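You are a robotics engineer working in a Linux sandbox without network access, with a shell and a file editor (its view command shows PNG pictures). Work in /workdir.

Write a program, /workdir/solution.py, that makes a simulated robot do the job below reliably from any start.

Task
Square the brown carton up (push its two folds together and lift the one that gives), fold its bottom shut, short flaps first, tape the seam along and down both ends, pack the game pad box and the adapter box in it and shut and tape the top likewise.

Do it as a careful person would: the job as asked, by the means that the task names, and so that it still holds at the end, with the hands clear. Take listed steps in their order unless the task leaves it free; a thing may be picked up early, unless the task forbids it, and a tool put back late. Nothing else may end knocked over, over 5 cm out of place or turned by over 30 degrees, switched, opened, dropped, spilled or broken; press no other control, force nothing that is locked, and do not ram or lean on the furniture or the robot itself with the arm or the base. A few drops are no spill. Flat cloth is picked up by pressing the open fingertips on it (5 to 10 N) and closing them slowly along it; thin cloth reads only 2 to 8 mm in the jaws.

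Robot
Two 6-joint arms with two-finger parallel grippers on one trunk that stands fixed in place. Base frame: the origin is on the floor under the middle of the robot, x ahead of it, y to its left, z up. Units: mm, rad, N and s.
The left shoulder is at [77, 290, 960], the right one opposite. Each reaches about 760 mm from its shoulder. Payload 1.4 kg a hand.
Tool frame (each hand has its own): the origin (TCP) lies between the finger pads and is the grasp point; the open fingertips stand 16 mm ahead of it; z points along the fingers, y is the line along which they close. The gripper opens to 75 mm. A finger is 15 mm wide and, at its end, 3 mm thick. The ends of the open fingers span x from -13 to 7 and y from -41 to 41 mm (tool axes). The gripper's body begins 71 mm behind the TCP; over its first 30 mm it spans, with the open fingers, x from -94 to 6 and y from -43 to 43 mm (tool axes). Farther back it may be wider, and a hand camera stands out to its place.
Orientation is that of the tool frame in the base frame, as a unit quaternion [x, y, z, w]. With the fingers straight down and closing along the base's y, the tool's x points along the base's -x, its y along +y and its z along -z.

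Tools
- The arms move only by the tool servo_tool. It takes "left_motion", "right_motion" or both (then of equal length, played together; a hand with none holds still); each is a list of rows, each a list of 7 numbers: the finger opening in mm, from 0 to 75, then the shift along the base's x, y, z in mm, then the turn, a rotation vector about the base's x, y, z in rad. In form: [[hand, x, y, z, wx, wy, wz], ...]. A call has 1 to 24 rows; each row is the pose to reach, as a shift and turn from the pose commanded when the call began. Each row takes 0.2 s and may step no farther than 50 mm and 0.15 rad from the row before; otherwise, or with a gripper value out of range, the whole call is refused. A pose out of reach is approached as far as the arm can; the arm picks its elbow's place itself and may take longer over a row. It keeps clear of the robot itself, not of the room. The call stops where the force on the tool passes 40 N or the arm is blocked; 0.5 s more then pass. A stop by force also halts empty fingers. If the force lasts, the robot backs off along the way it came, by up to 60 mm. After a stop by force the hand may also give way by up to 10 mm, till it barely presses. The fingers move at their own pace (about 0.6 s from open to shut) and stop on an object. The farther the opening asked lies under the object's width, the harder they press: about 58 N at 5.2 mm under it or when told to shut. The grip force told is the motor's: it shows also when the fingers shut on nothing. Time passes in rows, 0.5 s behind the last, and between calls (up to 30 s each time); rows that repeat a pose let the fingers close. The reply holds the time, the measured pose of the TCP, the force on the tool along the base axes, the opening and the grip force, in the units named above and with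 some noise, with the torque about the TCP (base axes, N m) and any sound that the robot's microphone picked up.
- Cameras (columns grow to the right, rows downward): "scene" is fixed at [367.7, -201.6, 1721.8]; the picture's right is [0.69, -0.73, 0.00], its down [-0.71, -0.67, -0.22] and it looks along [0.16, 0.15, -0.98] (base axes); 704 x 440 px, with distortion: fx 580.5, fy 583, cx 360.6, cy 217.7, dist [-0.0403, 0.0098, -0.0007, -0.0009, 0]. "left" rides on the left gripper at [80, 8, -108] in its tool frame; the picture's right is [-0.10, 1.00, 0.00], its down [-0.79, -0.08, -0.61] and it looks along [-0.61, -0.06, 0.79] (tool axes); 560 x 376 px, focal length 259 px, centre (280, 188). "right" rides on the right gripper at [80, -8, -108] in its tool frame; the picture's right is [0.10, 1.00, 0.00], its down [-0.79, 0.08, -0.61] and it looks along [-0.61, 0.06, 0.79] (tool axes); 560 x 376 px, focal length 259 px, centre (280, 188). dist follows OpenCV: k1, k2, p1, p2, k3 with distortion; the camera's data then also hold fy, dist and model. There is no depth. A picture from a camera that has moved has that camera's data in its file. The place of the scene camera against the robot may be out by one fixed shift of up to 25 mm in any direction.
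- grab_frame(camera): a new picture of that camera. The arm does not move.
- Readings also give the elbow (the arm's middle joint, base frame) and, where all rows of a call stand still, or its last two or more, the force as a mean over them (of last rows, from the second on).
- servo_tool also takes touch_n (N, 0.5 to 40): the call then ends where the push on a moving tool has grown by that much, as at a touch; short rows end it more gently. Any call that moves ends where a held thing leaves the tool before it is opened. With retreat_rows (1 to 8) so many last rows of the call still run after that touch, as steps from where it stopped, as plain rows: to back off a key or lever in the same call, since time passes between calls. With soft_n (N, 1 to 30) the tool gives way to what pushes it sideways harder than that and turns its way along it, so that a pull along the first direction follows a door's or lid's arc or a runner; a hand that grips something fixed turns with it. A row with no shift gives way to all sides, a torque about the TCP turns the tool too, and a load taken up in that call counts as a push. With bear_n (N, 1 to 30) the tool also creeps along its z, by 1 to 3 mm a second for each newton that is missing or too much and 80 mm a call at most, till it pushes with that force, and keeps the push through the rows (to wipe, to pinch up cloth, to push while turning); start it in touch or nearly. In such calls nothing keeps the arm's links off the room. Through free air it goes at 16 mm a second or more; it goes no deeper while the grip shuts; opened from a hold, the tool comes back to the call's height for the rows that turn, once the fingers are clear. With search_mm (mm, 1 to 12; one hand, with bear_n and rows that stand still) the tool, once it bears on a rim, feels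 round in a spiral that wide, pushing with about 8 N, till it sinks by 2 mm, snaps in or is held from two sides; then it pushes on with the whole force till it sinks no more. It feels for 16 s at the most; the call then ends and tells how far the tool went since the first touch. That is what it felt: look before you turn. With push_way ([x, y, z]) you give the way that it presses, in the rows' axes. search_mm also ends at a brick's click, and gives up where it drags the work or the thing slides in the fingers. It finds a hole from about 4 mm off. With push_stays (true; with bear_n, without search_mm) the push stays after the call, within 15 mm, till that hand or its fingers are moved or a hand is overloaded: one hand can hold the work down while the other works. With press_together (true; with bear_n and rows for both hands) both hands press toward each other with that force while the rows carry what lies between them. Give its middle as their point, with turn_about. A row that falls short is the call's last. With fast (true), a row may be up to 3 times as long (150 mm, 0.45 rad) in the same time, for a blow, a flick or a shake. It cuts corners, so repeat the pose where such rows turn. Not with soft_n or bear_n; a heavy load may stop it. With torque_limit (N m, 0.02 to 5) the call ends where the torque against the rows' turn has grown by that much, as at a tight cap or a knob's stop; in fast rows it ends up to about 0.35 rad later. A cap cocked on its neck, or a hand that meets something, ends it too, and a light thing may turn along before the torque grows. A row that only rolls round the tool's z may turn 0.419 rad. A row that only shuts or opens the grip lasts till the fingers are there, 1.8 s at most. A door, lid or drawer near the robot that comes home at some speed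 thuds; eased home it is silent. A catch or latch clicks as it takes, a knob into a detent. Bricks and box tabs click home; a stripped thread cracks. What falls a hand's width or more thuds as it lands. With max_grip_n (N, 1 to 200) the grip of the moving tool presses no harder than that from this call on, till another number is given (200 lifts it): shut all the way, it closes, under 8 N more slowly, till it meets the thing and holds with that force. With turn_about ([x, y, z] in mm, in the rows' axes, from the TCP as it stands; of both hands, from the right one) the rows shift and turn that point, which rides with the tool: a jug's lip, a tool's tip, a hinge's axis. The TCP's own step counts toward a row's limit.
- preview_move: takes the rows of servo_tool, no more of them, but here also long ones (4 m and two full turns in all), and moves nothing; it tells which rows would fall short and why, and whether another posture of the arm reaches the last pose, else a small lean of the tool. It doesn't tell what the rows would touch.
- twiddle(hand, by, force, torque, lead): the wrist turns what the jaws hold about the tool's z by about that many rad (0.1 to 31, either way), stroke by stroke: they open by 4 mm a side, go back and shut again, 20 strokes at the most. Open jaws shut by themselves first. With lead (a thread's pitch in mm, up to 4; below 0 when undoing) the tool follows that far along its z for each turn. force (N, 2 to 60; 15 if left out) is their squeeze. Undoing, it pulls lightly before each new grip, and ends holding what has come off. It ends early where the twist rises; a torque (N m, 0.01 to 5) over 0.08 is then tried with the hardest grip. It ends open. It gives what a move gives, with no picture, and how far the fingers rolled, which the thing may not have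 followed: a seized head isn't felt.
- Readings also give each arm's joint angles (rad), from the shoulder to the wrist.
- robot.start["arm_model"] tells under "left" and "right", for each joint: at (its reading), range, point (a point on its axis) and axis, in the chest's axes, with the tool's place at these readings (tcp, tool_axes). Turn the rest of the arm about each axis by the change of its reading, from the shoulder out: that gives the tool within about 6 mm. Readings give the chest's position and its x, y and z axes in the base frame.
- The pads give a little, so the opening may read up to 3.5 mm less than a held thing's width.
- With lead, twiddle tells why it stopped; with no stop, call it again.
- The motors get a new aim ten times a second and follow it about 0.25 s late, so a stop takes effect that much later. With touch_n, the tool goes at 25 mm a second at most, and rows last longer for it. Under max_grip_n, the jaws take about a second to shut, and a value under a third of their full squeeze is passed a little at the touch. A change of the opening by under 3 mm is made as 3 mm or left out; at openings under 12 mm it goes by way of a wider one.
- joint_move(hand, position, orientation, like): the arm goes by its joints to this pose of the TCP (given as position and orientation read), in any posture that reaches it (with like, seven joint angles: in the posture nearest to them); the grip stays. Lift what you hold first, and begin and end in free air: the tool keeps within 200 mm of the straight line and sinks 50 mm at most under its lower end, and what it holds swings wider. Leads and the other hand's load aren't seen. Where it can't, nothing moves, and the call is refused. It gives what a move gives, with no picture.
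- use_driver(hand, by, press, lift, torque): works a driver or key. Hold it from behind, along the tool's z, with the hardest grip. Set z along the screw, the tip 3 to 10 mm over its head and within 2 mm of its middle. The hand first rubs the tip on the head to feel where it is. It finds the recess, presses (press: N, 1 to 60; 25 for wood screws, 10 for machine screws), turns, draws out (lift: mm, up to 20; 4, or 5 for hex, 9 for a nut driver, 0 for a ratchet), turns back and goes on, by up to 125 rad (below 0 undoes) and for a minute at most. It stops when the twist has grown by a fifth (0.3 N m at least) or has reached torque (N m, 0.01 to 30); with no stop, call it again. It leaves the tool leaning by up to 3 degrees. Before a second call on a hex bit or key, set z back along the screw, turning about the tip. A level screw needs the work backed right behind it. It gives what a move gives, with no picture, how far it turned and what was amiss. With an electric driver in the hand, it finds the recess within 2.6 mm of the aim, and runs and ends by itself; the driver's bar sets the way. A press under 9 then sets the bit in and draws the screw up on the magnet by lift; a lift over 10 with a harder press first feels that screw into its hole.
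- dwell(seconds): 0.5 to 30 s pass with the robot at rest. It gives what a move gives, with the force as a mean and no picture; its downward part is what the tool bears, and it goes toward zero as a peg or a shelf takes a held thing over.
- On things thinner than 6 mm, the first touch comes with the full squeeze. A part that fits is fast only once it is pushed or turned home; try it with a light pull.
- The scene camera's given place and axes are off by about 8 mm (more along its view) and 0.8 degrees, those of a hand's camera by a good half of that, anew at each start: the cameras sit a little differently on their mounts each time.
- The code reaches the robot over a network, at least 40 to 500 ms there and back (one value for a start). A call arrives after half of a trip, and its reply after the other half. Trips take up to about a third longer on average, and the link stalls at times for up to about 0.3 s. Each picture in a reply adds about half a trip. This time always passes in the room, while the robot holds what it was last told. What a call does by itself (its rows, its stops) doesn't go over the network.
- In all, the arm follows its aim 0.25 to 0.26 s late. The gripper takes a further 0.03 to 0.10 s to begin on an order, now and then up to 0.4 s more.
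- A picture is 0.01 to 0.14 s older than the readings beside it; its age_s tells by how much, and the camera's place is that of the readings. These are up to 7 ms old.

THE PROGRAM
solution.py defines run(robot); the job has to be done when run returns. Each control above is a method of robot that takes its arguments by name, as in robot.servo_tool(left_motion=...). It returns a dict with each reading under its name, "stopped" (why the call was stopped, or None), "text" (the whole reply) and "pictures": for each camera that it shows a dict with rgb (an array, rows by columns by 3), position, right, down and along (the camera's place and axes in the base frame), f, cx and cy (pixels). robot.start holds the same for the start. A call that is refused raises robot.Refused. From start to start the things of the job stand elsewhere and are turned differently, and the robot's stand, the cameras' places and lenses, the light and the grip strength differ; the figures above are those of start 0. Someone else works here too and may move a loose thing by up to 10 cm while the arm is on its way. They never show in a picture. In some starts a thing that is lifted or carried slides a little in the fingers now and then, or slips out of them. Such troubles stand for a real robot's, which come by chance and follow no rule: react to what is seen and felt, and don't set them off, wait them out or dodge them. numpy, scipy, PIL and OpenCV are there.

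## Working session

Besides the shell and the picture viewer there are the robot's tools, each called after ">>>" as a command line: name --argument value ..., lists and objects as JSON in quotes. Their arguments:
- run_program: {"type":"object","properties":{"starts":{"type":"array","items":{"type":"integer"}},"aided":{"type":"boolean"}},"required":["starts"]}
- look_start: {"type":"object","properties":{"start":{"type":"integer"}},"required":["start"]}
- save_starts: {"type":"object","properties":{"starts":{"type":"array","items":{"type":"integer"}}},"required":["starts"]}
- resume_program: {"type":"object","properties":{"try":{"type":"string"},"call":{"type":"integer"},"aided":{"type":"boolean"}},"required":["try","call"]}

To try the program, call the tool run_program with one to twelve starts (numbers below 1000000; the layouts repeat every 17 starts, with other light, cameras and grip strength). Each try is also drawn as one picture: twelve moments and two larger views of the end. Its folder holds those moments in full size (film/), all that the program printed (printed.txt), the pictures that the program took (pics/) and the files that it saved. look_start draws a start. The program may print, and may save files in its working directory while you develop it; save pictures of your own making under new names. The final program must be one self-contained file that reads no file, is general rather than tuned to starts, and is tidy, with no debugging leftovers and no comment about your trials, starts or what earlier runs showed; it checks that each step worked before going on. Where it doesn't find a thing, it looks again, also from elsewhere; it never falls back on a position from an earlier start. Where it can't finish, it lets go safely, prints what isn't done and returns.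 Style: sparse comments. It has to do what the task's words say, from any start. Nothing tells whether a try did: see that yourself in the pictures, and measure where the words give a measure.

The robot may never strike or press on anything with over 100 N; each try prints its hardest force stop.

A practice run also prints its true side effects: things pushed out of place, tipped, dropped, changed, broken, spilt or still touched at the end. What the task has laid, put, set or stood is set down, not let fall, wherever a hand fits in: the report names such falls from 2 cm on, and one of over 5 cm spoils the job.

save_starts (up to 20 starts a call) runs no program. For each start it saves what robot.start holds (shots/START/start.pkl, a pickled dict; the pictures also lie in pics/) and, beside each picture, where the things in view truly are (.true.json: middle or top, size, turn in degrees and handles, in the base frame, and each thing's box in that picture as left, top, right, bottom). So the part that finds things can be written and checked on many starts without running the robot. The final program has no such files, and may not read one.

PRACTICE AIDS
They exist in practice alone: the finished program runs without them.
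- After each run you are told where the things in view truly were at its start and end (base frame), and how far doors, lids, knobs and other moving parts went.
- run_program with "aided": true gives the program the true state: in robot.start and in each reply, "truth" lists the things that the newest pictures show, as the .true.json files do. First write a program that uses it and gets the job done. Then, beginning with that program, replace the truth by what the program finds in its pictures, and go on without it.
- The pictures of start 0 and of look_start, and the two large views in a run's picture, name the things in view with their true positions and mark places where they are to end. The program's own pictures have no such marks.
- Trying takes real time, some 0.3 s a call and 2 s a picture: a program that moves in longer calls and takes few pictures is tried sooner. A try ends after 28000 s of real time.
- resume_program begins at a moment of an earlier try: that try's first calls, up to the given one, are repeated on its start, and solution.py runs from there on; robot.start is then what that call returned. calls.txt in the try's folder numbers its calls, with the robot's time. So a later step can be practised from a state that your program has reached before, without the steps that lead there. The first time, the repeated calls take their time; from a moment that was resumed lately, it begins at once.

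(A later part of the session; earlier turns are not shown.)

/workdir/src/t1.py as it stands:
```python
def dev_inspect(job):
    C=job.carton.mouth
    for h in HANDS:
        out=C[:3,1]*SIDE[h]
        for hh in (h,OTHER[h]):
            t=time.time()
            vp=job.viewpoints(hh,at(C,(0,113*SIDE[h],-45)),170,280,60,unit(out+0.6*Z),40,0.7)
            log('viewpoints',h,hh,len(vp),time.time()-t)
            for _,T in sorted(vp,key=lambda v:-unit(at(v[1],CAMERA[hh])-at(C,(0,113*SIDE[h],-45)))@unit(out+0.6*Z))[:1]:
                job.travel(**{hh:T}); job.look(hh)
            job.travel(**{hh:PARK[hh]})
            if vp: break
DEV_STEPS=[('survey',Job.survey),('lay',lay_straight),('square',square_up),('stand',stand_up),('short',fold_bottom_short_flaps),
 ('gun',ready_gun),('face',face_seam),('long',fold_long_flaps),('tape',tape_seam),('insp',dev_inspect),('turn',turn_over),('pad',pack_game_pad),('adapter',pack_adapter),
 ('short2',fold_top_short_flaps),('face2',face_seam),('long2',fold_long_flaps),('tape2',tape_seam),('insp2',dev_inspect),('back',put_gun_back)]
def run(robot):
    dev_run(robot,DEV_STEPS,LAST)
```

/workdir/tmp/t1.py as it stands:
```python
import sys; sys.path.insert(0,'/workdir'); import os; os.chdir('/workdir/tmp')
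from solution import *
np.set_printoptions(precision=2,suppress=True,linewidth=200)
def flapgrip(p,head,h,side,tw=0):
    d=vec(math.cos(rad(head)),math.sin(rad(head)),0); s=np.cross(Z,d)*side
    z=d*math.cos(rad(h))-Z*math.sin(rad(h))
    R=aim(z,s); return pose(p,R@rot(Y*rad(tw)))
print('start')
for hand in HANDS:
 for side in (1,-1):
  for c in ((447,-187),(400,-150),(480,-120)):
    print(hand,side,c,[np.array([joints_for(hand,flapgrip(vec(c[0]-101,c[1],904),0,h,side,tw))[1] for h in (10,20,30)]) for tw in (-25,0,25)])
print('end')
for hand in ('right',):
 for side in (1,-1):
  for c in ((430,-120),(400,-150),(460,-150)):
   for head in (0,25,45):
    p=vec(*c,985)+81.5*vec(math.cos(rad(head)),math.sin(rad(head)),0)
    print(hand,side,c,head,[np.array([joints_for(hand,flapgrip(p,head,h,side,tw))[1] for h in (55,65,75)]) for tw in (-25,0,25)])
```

>>> run_program --starts '[52,56,59,61,63,64,35,53]' --aided true

```text
start 52: the program ran to its end; ended at 770 s after 334 calls; force stops 0; side effects: none; picture: runs/061_start52/film.png
truly, at the start (base frame, mm): game pad box middle [502.0, 101.0, 760.0], turned -109.0 degrees; brown carton inside top [436.0, -74.0, 823.0], turned -104.0 degrees; adapter box middle [533.0, 203.0, 765.0], turned -94.0 degrees; brown carton back bottom flap middle [353.0, -218.0, 751.0], turned to 0.0 degrees (shut 90.0, open 0.0); brown carton back wall middle [442.0, -240.0, 751.0], turned to 178.0 degrees (shut 90.0, open 0.0); brown carton front bottom flap middle [391.0, -63.0, 742.0], turned to 0.0 degrees (shut 90.0, open 0.0); brown carton left bottom flap middle [402.0, -34.0, 748.0], turned to 0.0 degrees (shut 90.0, open 0.0); brown carton left wall middle [487.0, -55.0, 748.0], turned to 2.0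 degrees (shut 90.0, open 0.0); brown carton back top flap middle [530.0, -261.0, 751.0], turned to 0.0 degrees (shut 90.0, open 0.0); brown carton front top flap middle [569.0, -106.0, 742.0], turned to 0.0 degrees (shut 90.0, open 0.0); brown carton left top flap middle [572.0, -76.0, 748.0], turned to 0.0 degrees (shut 90.0, open 0.0); red tape gun middle [502.0, -482.0, 769.0], turned 15.0 degrees
truly, at the end (base frame, mm): brown carton middle [454.0, -146.0, 792.0], turned -135.0 degrees; game pad box middle [438.0, -95.0, 767.0], turned -44.0 degrees; brown carton inside top [396.0, -89.0, 748.0], turned -135.0 degrees; adapter box middle [453.0, 241.0, 765.0], turned -93.0 degrees; brown carton left wall middle [472.0, -12.0, 792.0], turned to 87.6 degrees (shut 90.0, open 0.0); brown carton left top flap middle [472.0, -12.0, 880.0], turned to 0.8 degrees (shut 90.0, open 0.0); brown carton left bottom flap middle [444.0, -42.0, 746.0], turned to 90.0 degrees (shut 90.0, open 0.0); brown carton right top flap middle [315.0, -171.0, 880.0], turned to -0.0 degrees (shut 90.0, open 0.0); brown carton back wall middle [333.0, -36.0, 792.0], turned to 92.4 degrees (shut 90.0, open 0.0); brown carton back bottom flap middle [362.0, -64.0, 742.0], turned to 90.3 degrees (shut 90.0, open 0.0); brown carton back top flap middle [333.0, -36.0, 884.0], turned to 0.6 degrees (shut 90.0, open 0.0); brown carton front bottom flap middle [425.0, -118.0, 742.0], turned to 90.2 degrees (shut 90.0, open 0.0); brown carton right wall middle [314.0, -170.0, 792.0], turned to 87.6 degrees (shut 90.0, open 0.0); red tape gun middle [447.0, -511.0, 769.0], turned 54.0 degrees; brown carton front top flap middle [453.0, -146.0, 884.0], turned to 0.3 degrees (shut 90.0, open 0.0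); brown carton right bottom flap middle [342.0, -141.0, 746.0], turned to 90.0 degrees (shut 90.0, open 0.0)
truly, parts that move: brown carton back bottom flap turns from 90 (shut) to 0 (open) degrees: 0 at the start, -5.9 to 90.4 on the way, 90.3 at the end; brown carton back wall turns from 90 (shut) to 0 (open) degrees: 178 at the start, 45 to 178 on the way, 92.4 at the end; brown carton front bottom flap turns from 90 (shut) to 0 (open) degrees: 0 at the start, -2.8 to 90.4 on the way, 90.2 at the end; brown carton left bottom flap turns from 90 (shut) to 0 (open) degrees: 0 at the start, -0.1 to 152.5 on the way, 90 at the end; brown carton left wall turns from 90 (shut) to 0 (open) degrees: 2 at the start, 2 to 135 on the way, 87.6 at the end; brown carton back top flap turns from 90 (shut) to 0 (open) degrees: 0 at the start, -0.7 to 6.7 on the way, 0.6 at the end; brown carton front top flap turns from 90 (shut) to 0 (open) degrees: 0 at the start, -0.3 to 4 on the way, 0.3 at the end; brown carton left top flap turns from 90 (shut) to 0 (open) degrees: 0 at the start, 0 to 2.2 on the way, 0.8 at the end

start 56: the program ran to its end; ended at 1029 s after 530 calls; force stops 0; side effects: none; picture: runs/061_start56/film.png
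truly, at the start (base frame, mm): brown carton middle [394.0, -104.0, 742.0], turned -111.0 degrees; game pad box middle [360.0, 179.0, 760.0], turned -94.0 degrees; brown carton inside top [353.0, -88.0, 823.0], turned -111.0 degrees; adapter box middle [364.0, 284.0, 765.0], turned -97.0 degrees; brown carton front bottom flap middle [309.0, -71.0, 742.0], turned to 0.0 degrees (shut 90.0, open 0.0); brown carton back bottom flap middle [251.0, -220.0, 751.0], turned to 0.0 degrees (shut 90.0, open 0.0); brown carton left bottom flap middle [324.0, -44.0, 748.0], turned to 0.0 degrees (shut 90.0, open 0.0); brown carton back wall middle [336.0, -253.0, 751.0], turned to 178.0 degrees (shut 90.0, open 0.0); brown carton left wall middle [405.0, -76.0, 748.0], turned to 2.0 degrees (shut 90.0, open 0.0); brown carton right wall middle [325.0, -281.0, 745.0], turned to 2.0 degrees (shut 90.0, open 0.0); brown carton front top flap middle [479.0, -138.0, 742.0], turned to 0.0 degrees (shut 90.0, open 0.0); brown carton back top flap middle [421.0, -286.0, 751.0], turned to 0.0 degrees (shut 90.0, open 0.0); brown carton left top flap middle [486.0, -108.0, 748.0], turned to 0.0 degrees (shut 90.0, open 0.0); brown carton right top flap middle [406.0, -313.0, 745.0], turned to -0.0 degrees (shut 90.0, open 0.0); red tape gun middle [388.0, -487.0, 769.0], turned 17.0 degrees
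truly, at the end (base frame, mm): brown carton middle [488.0, -9.0, 792.0], turned -29.0 degrees; red tape gun middle [392.0, -492.0, 769.0], turned 17.0 degrees; brown carton back wall middle [415.0, -155.0, 792.0], turned to 92.3 degrees (shut 90.0, open 0.0); brown carton back top flap middle [434.0, -119.0, 843.0], turned to 90.3 degrees (shut 90.0, open 0.0); brown carton left wall middle [353.0, -28.0, 792.0], turned to 87.7 degrees (shut 90.0, open 0.0); brown carton left top flap middle [390.0, -46.0, 839.0], turned to 90.0 degrees (shut 90.0, open 0.0); brown carton front top flap middle [468.0, -44.0, 843.0], turned to 90.3 degrees (shut 90.0, open 0.0)
truly, parts that move: brown carton front bottom flap turns from 90 (shut) to 0 (open) degrees: 0 at the start, -3.2 to 90.4 on the way, 90 at the end; brown carton back bottom flap turns from 90 (shut) to 0 (open) degrees: 0 at the start, -5.4 to 90.4 on the way, 90 at the end; brown carton left bottom flap turns from 90 (shut) to 0 (open) degrees: 0 at the start, -0.1 to 152.2 on the way, 89.7 at the end; brown carton back wall turns from 90 (shut) to 0 (open) degrees: 178 at the start, 45 to 178 on the way, 92.3 at the end; brown carton left wall turns from 90 (shut) to 0 (open) degrees: 2 at the start, 2 to 135 on the way, 87.7 at the end; brown carton right wall turns from 90 (shut) to 0 (open) degrees: 2 at the start, 2 to 135 on the way, 87.7 at the end; brown carton front top flap turns from 90 (shut) to 0 (open) degrees: 0 at the start, -0.2 to 90.3 on the way, 90.3 at the end; brown carton back top flap turns from 90 (shut) to 0 (open) degrees: 0 at the start, -5.1 to 90.3 on the way, 90.3 at the end

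start 59: the program ran to its end; ended at 645 s after 304 calls; force stops 0; side effects: none; picture: runs/061_start59/film.png
truly, at the start (base frame, mm): game pad box middle [450.0, 175.0, 760.0], turned -90.0 degrees; brown carton inside top [362.0, -3.0, 823.0], turned -104.0 degrees; adapter box middle [449.0, 257.0, 765.0], turned -82.0 degrees; brown carton back bottom flap middle [278.0, -147.0, 751.0], turned to 0.0 degrees (shut 90.0, open 0.0); brown carton back wall middle [366.0, -169.0, 751.0], turned to 178.0 degrees (shut 90.0, open 0.0); brown carton front bottom flap middle [317.0, 8.0, 742.0], turned to 0.0 degrees (shut 90.0, open 0.0); brown carton left bottom flap middle [328.0, 36.0, 748.0], turned to 0.0 degrees (shut 90.0, open 0.0); brown carton left wall middle [413.0, 15.0, 748.0], turned to 2.0 degrees (shut 90.0, open 0.0); brown carton back top flap middle [455.0, -191.0, 751.0], turned to 0.0 degrees (shut 90.0, open 0.0); brown carton front top flap middle [494.0, -36.0, 742.0], turned to 0.0 degrees (shut 90.0, open 0.0); brown carton left top flap middle [497.0, -6.0, 748.0], turned to 0.0 degrees (shut 90.0, open 0.0); red tape gun middle [439.0, -446.0, 769.0], turned 6.0 degrees
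truly, at the end (base frame, mm): brown carton middle [424.0, -132.0, 837.0], turned -144.0 degrees; game pad box middle [450.0, 175.0, 760.0], turned -90.0 degrees; brown carton inside top [375.0, -65.0, 795.0], turned -144.0 degrees; adapter box middle [449.0, 257.0, 765.0], turned -82.0 degrees; brown carton right top flap middle [286.0, -134.0, 927.0], turned to -0.0 degrees (shut 90.0, open 0.0); brown carton back top flap middle [328.0, -2.0, 933.0], turned to -1.2 degrees (shut 90.0, open 0.0); brown carton right wall middle [285.0, -132.0, 839.0], turned to 89.4 degrees (shut 90.0, open 0.0); brown carton back wall middle [327.0, -1.0, 842.0], turned to 90.6 degrees (shut 90.0, open 0.0); brown carton front top flap middle [426.0, -135.0, 928.0], turned to -0.7 degrees (shut 90.0, open 0.0); red tape gun middle [451.0, -507.0, 769.0], turned 55.0 degrees; brown carton right bottom flap middle [317.0, -107.0, 792.0], turned to 88.7 degrees (shut 90.0, open 0.0); brown carton left top flap middle [467.0, -3.0, 927.0], turned to 0.8 degrees (shut 90.0, open 0.0); brown carton left wall middle [466.0, 0.0, 839.0], turned to 89.4 degrees (shut 90.0, open 0.0); brown carton back bottom flap middle [345.0, -25.0, 766.0], turned to 53.7 degrees (shut 90.0, open 0.0); brown carton front bottom flap middle [403.0, -103.0, 764.0], turned to 54.6 degrees (shut 90.0, open 0.0); brown carton left bottom flap middle [432.0, -24.0, 791.0], turned to 88.3 degrees (shut 90.0, open 0.0)
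truly, parts that move: brown carton back bottom flap turns from 90 (shut) to 0 (open) degrees: 0 at the start, -6.3 to 90.4 on the way, 53.7 at the end; brown carton back wall turns from 90 (shut) to 0 (open) degrees: 178 at the start, 45 to 178 on the way, 90.6 at the end; brown carton front bottom flap turns from 90 (shut) to 0 (open) degrees: 0 at the start, -2.8 to 90.3 on the way, 54.6 at the end; brown carton left bottom flap turns from 90 (shut) to 0 (open) degrees: 0 at the start, -0.1 to 151.5 on the way, 88.3 at the end; brown carton left wall turns from 90 (shut) to 0 (open) degrees: 2 at the start, 2 to 135 on the way, 89.4 at the end; brown carton back top flap turns from 90 (shut) to 0 (open) degrees: 0 at the start, -1.9 to 6.8 on the way, -1.2 at the end; brown carton front top flap turns from 90 (shut) to 0 (open) degrees: 0 at the start, -0.7 to 3.1 on the way, -0.7 at the end; brown carton left top flap turns from 90 (shut) to 0 (open) degrees: 0 at the start, 0 to 2.5 on the way, 0.8 at the end

start 61: the program ran to its end; ended at 935 s after 476 calls; force stops 0; side effects: none; picture: runs/061_start61/film.png
truly, at the start (base frame, mm): game pad box middle [473.0, 204.0, 760.0], turned -89.0 degrees; brown carton inside top [384.0, -12.0, 823.0], turned -100.0 degrees; adapter box middle [413.0, 302.0, 765.0], turned -92.0 degrees; brown carton front bottom flap middle [338.0, -4.0, 742.0], turned to 0.0 degrees (shut 90.0, open 0.0); brown carton back bottom flap middle [311.0, -162.0, 751.0], turned to 0.0 degrees (shut 90.0, open 0.0); brown carton left bottom flap middle [347.0, 25.0, 748.0], turned to 0.0 degrees (shut 90.0, open 0.0); brown carton back wall middle [401.0, -177.0, 751.0], turned to 178.0 degrees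 (shut 90.0, open 0.0); brown carton left wall middle [433.0, 10.0, 748.0], turned to 2.0 degrees (shut 90.0, open 0.0); brown carton left top flap middle [519.0, -4.0, 748.0], turned to 0.0 degrees (shut 90.0, open 0.0); brown carton front top flap middle [518.0, -34.0, 742.0], turned to 0.0 degrees (shut 90.0, open 0.0); brown carton back top flap middle [492.0, -192.0, 751.0], turned to 0.0 degrees (shut 90.0, open 0.0)
truly, at the end (base frame, mm): brown carton middle [467.0, -8.0, 792.0], turned -31.0 degrees; red tape gun middle [419.0, -470.0, 769.0], turned 1.0 degrees; brown carton back wall middle [389.0, -152.0, 792.0], turned to 92.4 degrees (shut 90.0, open 0.0); brown carton left wall middle [332.0, -23.0, 792.0], turned to 87.6 degrees (shut 90.0, open 0.0); brown carton back top flap middle [410.0, -117.0, 843.0], turned to 90.2 degrees (shut 90.0, open 0.0); brown carton left top flap middle [368.0, -42.0, 839.0], turned to 90.0 degrees (shut 90.0, open 0.0); brown carton front top flap middle [446.0, -43.0, 843.0], turned to 90.3 degrees (shut 90.0, open 0.0); brown carton right top flap middle [488.0, -118.0, 838.0], turned to 92.1 degrees (shut 90.0, open 0.0); brown carton left bottom flap middle [368.0, -42.0, 745.0], turned to 89.7 degrees (shut 90.0, open 0.0)
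truly, parts that move: brown carton front bottom flap turns from 90 (shut) to 0 (open) degrees: 0 at the start, -2.7 to 90.4 on the way, 90 at the end; brown carton back bottom flap turns from 90 (shut) to 0 (open) degrees: 0 at the start, -5.7 to 90.4 on the way, 90 at the end; brown carton left bottom flap turns from 90 (shut) to 0 (open) degrees: 0 at the start, -0.1 to 152.3 on the way, 89.7 at the end; brown carton back wall turns from 90 (shut) to 0 (open) degrees: 178 at the start, 45 to 178 on the way, 92.4 at the end; brown carton left wall turns from 90 (shut) to 0 (open) degrees: 2 at the start, 2 to 135 on the way, 87.6 at the end; brown carton left top flap turns from 90 (shut) to 0 (open) degrees: 0 at the start, 0 to 108.2 on the way, 90 at the end; brown carton front top flap turns from 90 (shut) to 0 (open) degrees: 0 at the start, 0 to 90.3 on the way, 90.3 at the end; brown carton back top flap turns from 90 (shut) to 0 (open) degrees: 0 at the start, -4.2 to 90.3 on the way, 90.2 at the end

start 63: the program ran to its end; ended at 969 s after 493 calls; force stops 0; side effects: none; picture: runs/061_start63/film.png
truly, at the start (base frame, mm): brown carton middle [410.0, -13.0, 742.0], turned -101.0 degrees; game pad box middle [417.0, 156.0, 760.0], turned -94.0 degrees; brown carton inside top [366.0, -5.0, 823.0], turned -101.0 degrees; adapter box middle [393.0, 308.0, 765.0], turned -97.0 degrees; red tape gun middle [383.0, -457.0, 769.0], turned 15.0 degrees; brown carton left bottom flap middle [329.0, 33.0, 748.0], turned to 0.0 degrees (shut 90.0, open 0.0); brown carton right bottom flap middle [288.0, -184.0, 745.0], turned to -0.0 degrees (shut 90.0, open 0.0); brown carton right wall middle [374.0, -200.0, 745.0],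 turned to 2.0 degrees (shut 90.0, open 0.0); brown carton left wall middle [415.0, 16.0, 748.0], turned to 2.0 degrees (shut 90.0, open 0.0); brown carton front bottom flap middle [320.0, 4.0, 742.0], turned to 0.0 degrees (shut 90.0, open 0.0); brown carton back wall middle [380.0, -170.0, 751.0], turned to 178.0 degrees (shut 90.0, open 0.0); brown carton back bottom flap middle [290.0, -153.0, 751.0], turned to 0.0 degrees (shut 90.0, open 0.0); brown carton back top flap middle [470.0, -187.0, 751.0], turned to 0.0 degrees (shut 90.0, open 0.0); brown carton left top flap middle [501.0, 0.0, 748.0], turned to 0.0 degrees (shut 90.0, open 0.0); brown carton front top flap middle [500.0, -30.0, 742.0], turned to 0.0 degrees (shut 90.0, open 0.0)
truly, at the end (base frame, mm): brown carton middle [457.0, -11.0, 792.0], turned -31.0 degrees; red tape gun middle [384.0, -459.0, 769.0], turned 14.0 degrees; brown carton back wall middle [378.0, -154.0, 792.0], turned to 92.4 degrees (shut 90.0, open 0.0); brown carton back top flap middle [399.0, -119.0, 843.0], turned to 90.2 degrees (shut 90.0, open 0.0); brown carton left wall middle [322.0, -25.0, 792.0], turned to 87.6 degrees (shut 90.0, open 0.0); brown carton left top flap middle [358.0, -44.0, 839.0], turned to 90.0 degrees (shut 90.0, open 0.0); brown carton front top flap middle [436.0, -46.0, 843.0], turned to 90.3 degrees (shut 90.0, open 0.0); brown carton right top flap middle [478.0, -121.0, 838.0], turned to 91.7 degrees (shut 90.0, open 0.0); brown carton left bottom flap middle [358.0, -44.0, 745.0], turned to 89.7 degrees (shut 90.0, open 0.0)
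truly, parts that move: brown carton left bottom flap turns from 90 (shut) to 0 (open) degrees: 0 at the start, -0.1 to 152 on the way, 89.7 at the end; brown carton right bottom flap turns from 90 (shut) to 0 (open) degrees: -0 at the start, -0 to 152.2 on the way, 89.7 at the end; brown carton right wall turns from 90 (shut) to 0 (open) degrees: 2 at the start, 2 to 92.6 on the way, 87.6 at the end; brown carton left wall turns from 90 (shut) to 0 (open) degrees: 2 at the start, 2 to 135 on the way, 87.6 at the end; brown carton front bottom flap turns from 90 (shut) to 0 (open) degrees: 0 at the start, -2.6 to 90.3 on the way, 90 at the end; brown carton back wall turns from 90 (shut) to 0 (open) degrees: 178 at the start, 45 to 178 on the way, 92.4 at the end; brown carton back bottom flap turns from 90 (shut) to 0 (open) degrees: 0 at the start, -5.8 to 90.4 on the way, 90 at the end; brown carton back top flap turns from 90 (shut) to 0 (open) degrees: 0 at the start, -3 to 90.3 on the way, 90.2 at the end

start 64: the program ran to its end; ended at 971 s after 489 calls; force stops 0; side effects: none; picture: runs/061_start64/film.png
truly, at the start (base frame, mm): brown carton middle [447.0, -14.0, 742.0], turned -74.0 degrees; game pad box middle [410.0, 184.0, 760.0], turned -104.0 degrees; brown carton inside top [404.0, -27.0, 823.0], turned -74.0 degrees; adapter box middle [473.0, 278.0, 765.0], turned -94.0 degrees; brown carton left bottom flap middle [355.0, -10.0, 748.0], turned to 0.0 degrees (shut 90.0, open 0.0); brown carton front bottom flap middle [359.0, -40.0, 742.0], turned to 0.0 degrees (shut 90.0, open 0.0); brown carton back bottom flap middle [404.0, -193.0, 751.0], turned to 0.0 degrees (shut 90.0, open 0.0); brown carton left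 wall middle [439.0, 15.0, 748.0], turned to 2.0 degrees (shut 90.0, open 0.0); brown carton back wall middle [492.0, -168.0, 751.0], turned to 178.0 degrees (shut 90.0, open 0.0); brown carton left top flap middle [523.0, 39.0, 748.0], turned to 0.0 degrees (shut 90.0, open 0.0); brown carton front top flap middle [535.0, 11.0, 742.0], turned to 0.0 degrees (shut 90.0, open 0.0); brown carton back top flap middle [579.0, -143.0, 751.0], turned to 0.0 degrees (shut 90.0, open 0.0)
truly, at the end (base frame, mm): brown carton middle [489.0, -5.0, 792.0], turned -31.0 degrees; red tape gun middle [442.0, -433.0, 769.0], turned -7.0 degrees; brown carton back wall middle [411.0, -149.0, 792.0], turned to 92.4 degrees (shut 90.0, open 0.0); brown carton left wall middle [353.0, -20.0, 792.0], turned to 87.6 degrees (shut 90.0, open 0.0); brown carton back top flap middle [432.0, -114.0, 843.0], turned to 90.2 degrees (shut 90.0, open 0.0); brown carton left top flap middle [389.0, -40.0, 839.0], turned to 90.0 degrees (shut 90.0, open 0.0); brown carton front top flap middle [468.0, -40.0, 843.0], turned to 90.3 degrees (shut 90.0, open 0.0)
truly, parts that move: brown carton left bottom flap turns from 90 (shut) to 0 (open) degrees: 0 at the start, -0.3 to 151.7 on the way, 89.7 at the end; brown carton front bottom flap turns from 90 (shut) to 0 (open) degrees: 0 at the start, -2.7 to 90.3 on the way, 90 at the end; brown carton back bottom flap turns from 90 (shut) to 0 (open) degrees: 0 at the start, -6.1 to 90.4 on the way, 90 at the end; brown carton left wall turns from 90 (shut) to 0 (open) degrees: 2 at the start, 2 to 135 on the way, 87.6 at the end; brown carton back wall turns from 90 (shut) to 0 (open) degrees: 178 at the start, 45 to 178 on the way, 92.4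 at the end; brown carton left top flap turns from 90 (shut) to 0 (open) degrees: 0 at the start, 0 to 110 on the way, 90 at the end; brown carton front top flap turns from 90 (shut) to 0 (open) degrees: 0 at the start, 0 to 90.3 on the way, 90.3 at the end; brown carton back top flap turns from 90 (shut) to 0 (open) degrees: 0 at the start, -3.2 to 90.3 on the way, 90.2 at the end

start 35: the program ran to its end; ended at 1051 s after 515 calls; force stops 0; side effects: none; picture: runs/061_start35/film.png
truly, at the start (base frame, mm): brown carton middle [480.0, -84.0, 742.0], turned -104.0 degrees; game pad box middle [502.0, 101.0, 760.0], turned -109.0 degrees; brown carton inside top [436.0, -74.0, 823.0], turned -104.0 degrees; adapter box middle [533.0, 203.0, 765.0], turned -94.0 degrees; brown carton back bottom flap middle [353.0, -218.0, 751.0], turned to 0.0 degrees (shut 90.0, open 0.0); brown carton back wall middle [442.0, -240.0, 751.0], turned to 178.0 degrees (shut 90.0, open 0.0); brown carton front bottom flap middle [391.0, -63.0, 742.0], turned to 0.0 degrees (shut 90.0, open 0.0); brown carton left bottom flap middle [402.0, -34.0, 748.0], turned to 0.0 degrees (shut 90.0, open 0.0); brown carton left wall middle [487.0, -55.0, 748.0], turned to 2.0 degrees (shut 90.0, open 0.0); brown carton back top flap middle [530.0, -261.0, 751.0], turned to 0.0 degrees (shut 90.0, open 0.0); brown carton front top flap middle [569.0, -106.0, 742.0], turned to 0.0 degrees (shut 90.0, open 0.0); brown carton left top flap middle [572.0, -76.0, 748.0], turned to 0.0 degrees (shut 90.0, open 0.0); red tape gun middle [502.0, -482.0, 769.0], turned 15.0 degrees
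truly, at the end (base frame, mm): brown carton middle [473.0, -5.0, 792.0], turned -31.0 degrees; brown carton back wall middle [393.0, -148.0, 792.0], turned to 92.3 degrees (shut 90.0, open 0.0); brown carton left wall middle [337.0, -18.0, 792.0], turned to 87.7 degrees (shut 90.0, open 0.0); brown carton back top flap middle [414.0, -113.0, 843.0], turned to 90.3 degrees (shut 90.0, open 0.0); brown carton left top flap middle [373.0, -38.0, 839.0], turned to 90.0 degrees (shut 90.0, open 0.0); red tape gun middle [499.0, -484.0, 769.0], turned 14.0 degrees; brown carton front top flap middle [452.0, -40.0, 843.0], turned to 90.3 degrees (shut 90.0, open 0.0); brown carton right top flap middle [493.0, -115.0, 838.0], turned to 91.9 degrees (shut 90.0, open 0.0); brown carton left bottom flap middle [373.0, -38.0, 745.0], turned to 89.7 degrees (shut 90.0, open 0.0)
truly, parts that move: brown carton back bottom flap turns from 90 (shut) to 0 (open) degrees: 0 at the start, -6.2 to 90.4 on the way, 90 at the end; brown carton back wall turns from 90 (shut) to 0 (open) degrees: 178 at the start, 45 to 178 on the way, 92.3 at the end; brown carton front bottom flap turns from 90 (shut) to 0 (open) degrees: 0 at the start, -2.5 to 90.4 on the way, 90 at the end; brown carton left bottom flap turns from 90 (shut) to 0 (open) degrees: 0 at the start, -0.1 to 152.2 on the way, 89.7 at the end; brown carton left wall turns from 90 (shut) to 0 (open) degrees: 2 at the start, 2 to 135 on the way, 87.7 at the end; brown carton back top flap turns from 90 (shut) to 0 (open) degrees: 0 at the start, -4 to 90.3 on the way, 90.3 at the end; brown carton front top flap turns from 90 (shut) to 0 (open) degrees: 0 at the start, -0.5 to 90.3 on the way, 90.3 at the end; brown carton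 left top flap turns from 90 (shut) to 0 (open) degrees: 0 at the start, 0 to 107.2 on the way, 90 at the end

start 53: the program ran to its end; ended at 1051 s after 506 calls; force stops 0; side effects: none; picture: runs/061_start53/film.png
truly, at the start (base frame, mm): brown carton middle [281.0, -117.0, 742.0], turned -57.0 degrees; game pad box middle [389.0, 94.0, 760.0], turned -101.0 degrees; brown carton inside top [243.0, -141.0, 823.0], turned -57.0 degrees; adapter box middle [331.0, 220.0, 765.0], turned -74.0 degrees; brown carton left top flap middle [338.0, -44.0, 748.0], turned to 0.0 degrees (shut 90.0, open 0.0); brown carton front top flap middle [357.0, -67.0, 742.0], turned to 0.0 degrees (shut 90.0, open 0.0); brown carton left wall middle [264.0, -92.0, 748.0], turned to 2.0 degrees (shut 90.0, open 0.0); brown carton front bottom flap middle [204.0, -166.0, 742.0], turned to 0.0 degrees (shut 90.0, open 0.0); brown carton left bottom flap middle [191.0, -139.0, 748.0], turned to 0.0 degrees (shut 90.0, open 0.0); brown carton back bottom flap middle [291.0, -301.0, 751.0], turned to 0.0 degrees (shut 90.0, open 0.0); brown carton back wall middle [367.0, -251.0, 751.0], turned to 178.0 degrees (shut 90.0, open 0.0); brown carton back top flap middle [444.0, -202.0, 751.0], turned to 0.0 degrees (shut 90.0, open 0.0); red tape gun middle [332.0, -498.0, 769.0], turned 5.0 degrees
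truly, at the end (base frame, mm): brown carton middle [472.0, -22.0, 792.0], turned -31.0 degrees; red tape gun middle [335.0, -499.0, 769.0], turned 5.0 degrees; brown carton back wall middle [394.0, -166.0, 792.0], turned to 92.4 degrees (shut 90.0, open 0.0); brown carton back top flap middle [415.0, -131.0, 843.0], turned to 90.3 degrees (shut 90.0, open 0.0); brown carton left wall middle [337.0, -37.0, 792.0], turned to 87.6 degrees (shut 90.0, open 0.0); brown carton left top flap middle [373.0, -56.0, 839.0], turned to 90.0 degrees (shut 90.0, open 0.0); brown carton right top flap middle [494.0, -131.0, 838.0], turned to 91.4 degrees (shut 90.0, open 0.0); brown carton front top flap middle [451.0, -57.0, 843.0], turned to 90.3 degrees (shut 90.0, open 0.0)
truly, parts that move: brown carton left top flap turns from 90 (shut) to 0 (open) degrees: 0 at the start, 0 to 110.4 on the way, 90 at the end; brown carton front top flap turns from 90 (shut) to 0 (open) degrees: 0 at the start, 0 to 90.3 on the way, 90.3 at the end; brown carton left wall turns from 90 (shut) to 0 (open) degrees: 2 at the start, 2 to 135 on the way, 87.6 at the end; brown carton front bottom flap turns from 90 (shut) to 0 (open) degrees: 0 at the start, -2.5 to 90.4 on the way, 90 at the end; brown carton left bottom flap turns from 90 (shut) to 0 (open) degrees: 0 at the start, -0.1 to 152.6 on the way, 89.7 at the end; brown carton back bottom flap turns from 90 (shut) to 0 (open) degrees: 0 at the start, -5.5 to 90.4 on the way, 90 at the end; brown carton back wall turns from 90 (shut) to 0 (open) degrees: 178 at the start, 45 to 178 on the way, 92.4 at the end; brown carton back top flap turns from 90 (shut) to 0 (open) degrees: 0 at the start, -5 to 90.3 on the way, 90.3 at the end
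```

```bash
cd /workdir; ./F 61; wc -l prog/*.py src/dev.py src/t1.py
```

```text
## 061_start35 == end call 515 t 1051
## 061_start52 == adapter call 322 t 751
   locate adapter box ['scene'] True [525.  204.9  -4.2] shown 0.9 wrong 0.1 unsure [1.1 1.  2. ] 59
   easiest (-1, 0) 0.0
  #83 bB=90.3 fB=90.2 lB=90 lW=87.6 rB=90 rW=87.6 [454, -146, 792] y-135.0 t90
   locate adapter box ['scene', 'left'] True [522.3 205.3  -4.1] shown 0.84 wrong 0.14 unsure [0.2 0.3 0.6] 122
FAILED call 331                           
    pack(job, job.boxes[1], -28, 22)
<run_path>.Failed: the adapter box is not between the fingers
  #85 bB=90.3 fB=90.2 lB=90 lW=87.6 rB=90 rW=87.6 [454, -146, 792] y-135.0 t90
## 061_start53 == end call 506 t 1051
## 061_start56 == end call 530 t 1028
## 061_start59 == pad call 288 t 623
   locate carton ['scene'] False [371.8 -63.  -54.8  90.3   1.3  -5.5  -9.6  -9. ] shown 0.2 wrong 0.61 unsure [7.2 9.8 3.8 3.4 3.  1.5 5.  2.6] 17
   locate carton ['scene'] False [329.1  -3.4 -47.7  89.3  -2.3  -5.6 -16.5  -7.7] shown 0.51 wrong 0.01 unsure [4.2 4.3 1.7 3.5 2.4 3.  3.7 2.9] 15
  #78 bB=53.7 fB=54.6 lB=88.3 lW=89.4 rB=88.7 rW=89.4 [424, -132, 837] y-144.0 t88
   locate carton ['scene'] True [371.  -65.6 -54.1  90.4   1.4  -5.2 -11.4 -10.6] shown 0.92 wrong 0.02 unsure [0.8 0.7 0.4 0.9 0.7 1.  0.8 1. ] 155
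FAILED call 301     
    job.approach(carton, above, {"right": 45})
<run_path>.Failed: the carton does not stay in its place
  #79 bB=53.7 fB=54.6 lB=88.3 lW=89.4 rB=88.7 rW=89.4 [424, -132, 837] y-144.0 t88
## 061_start61 == end call 476 t 935
## 061_start63 == end call 493 t 969
## 061_start64 == end call 489 t 971
  130 prog/1_geometry.py
  328 prog/2_arm.py
  166 prog/3_see.py
  158 prog/4_things.py
  147 prog/5_job.py
  251 prog/6_square.py
  157 prog/7_flaps.py
  184 prog/8_tape.py
  112 prog/9_pack.py
   79 src/dev.py
   17 src/t1.py
 1729 total
```

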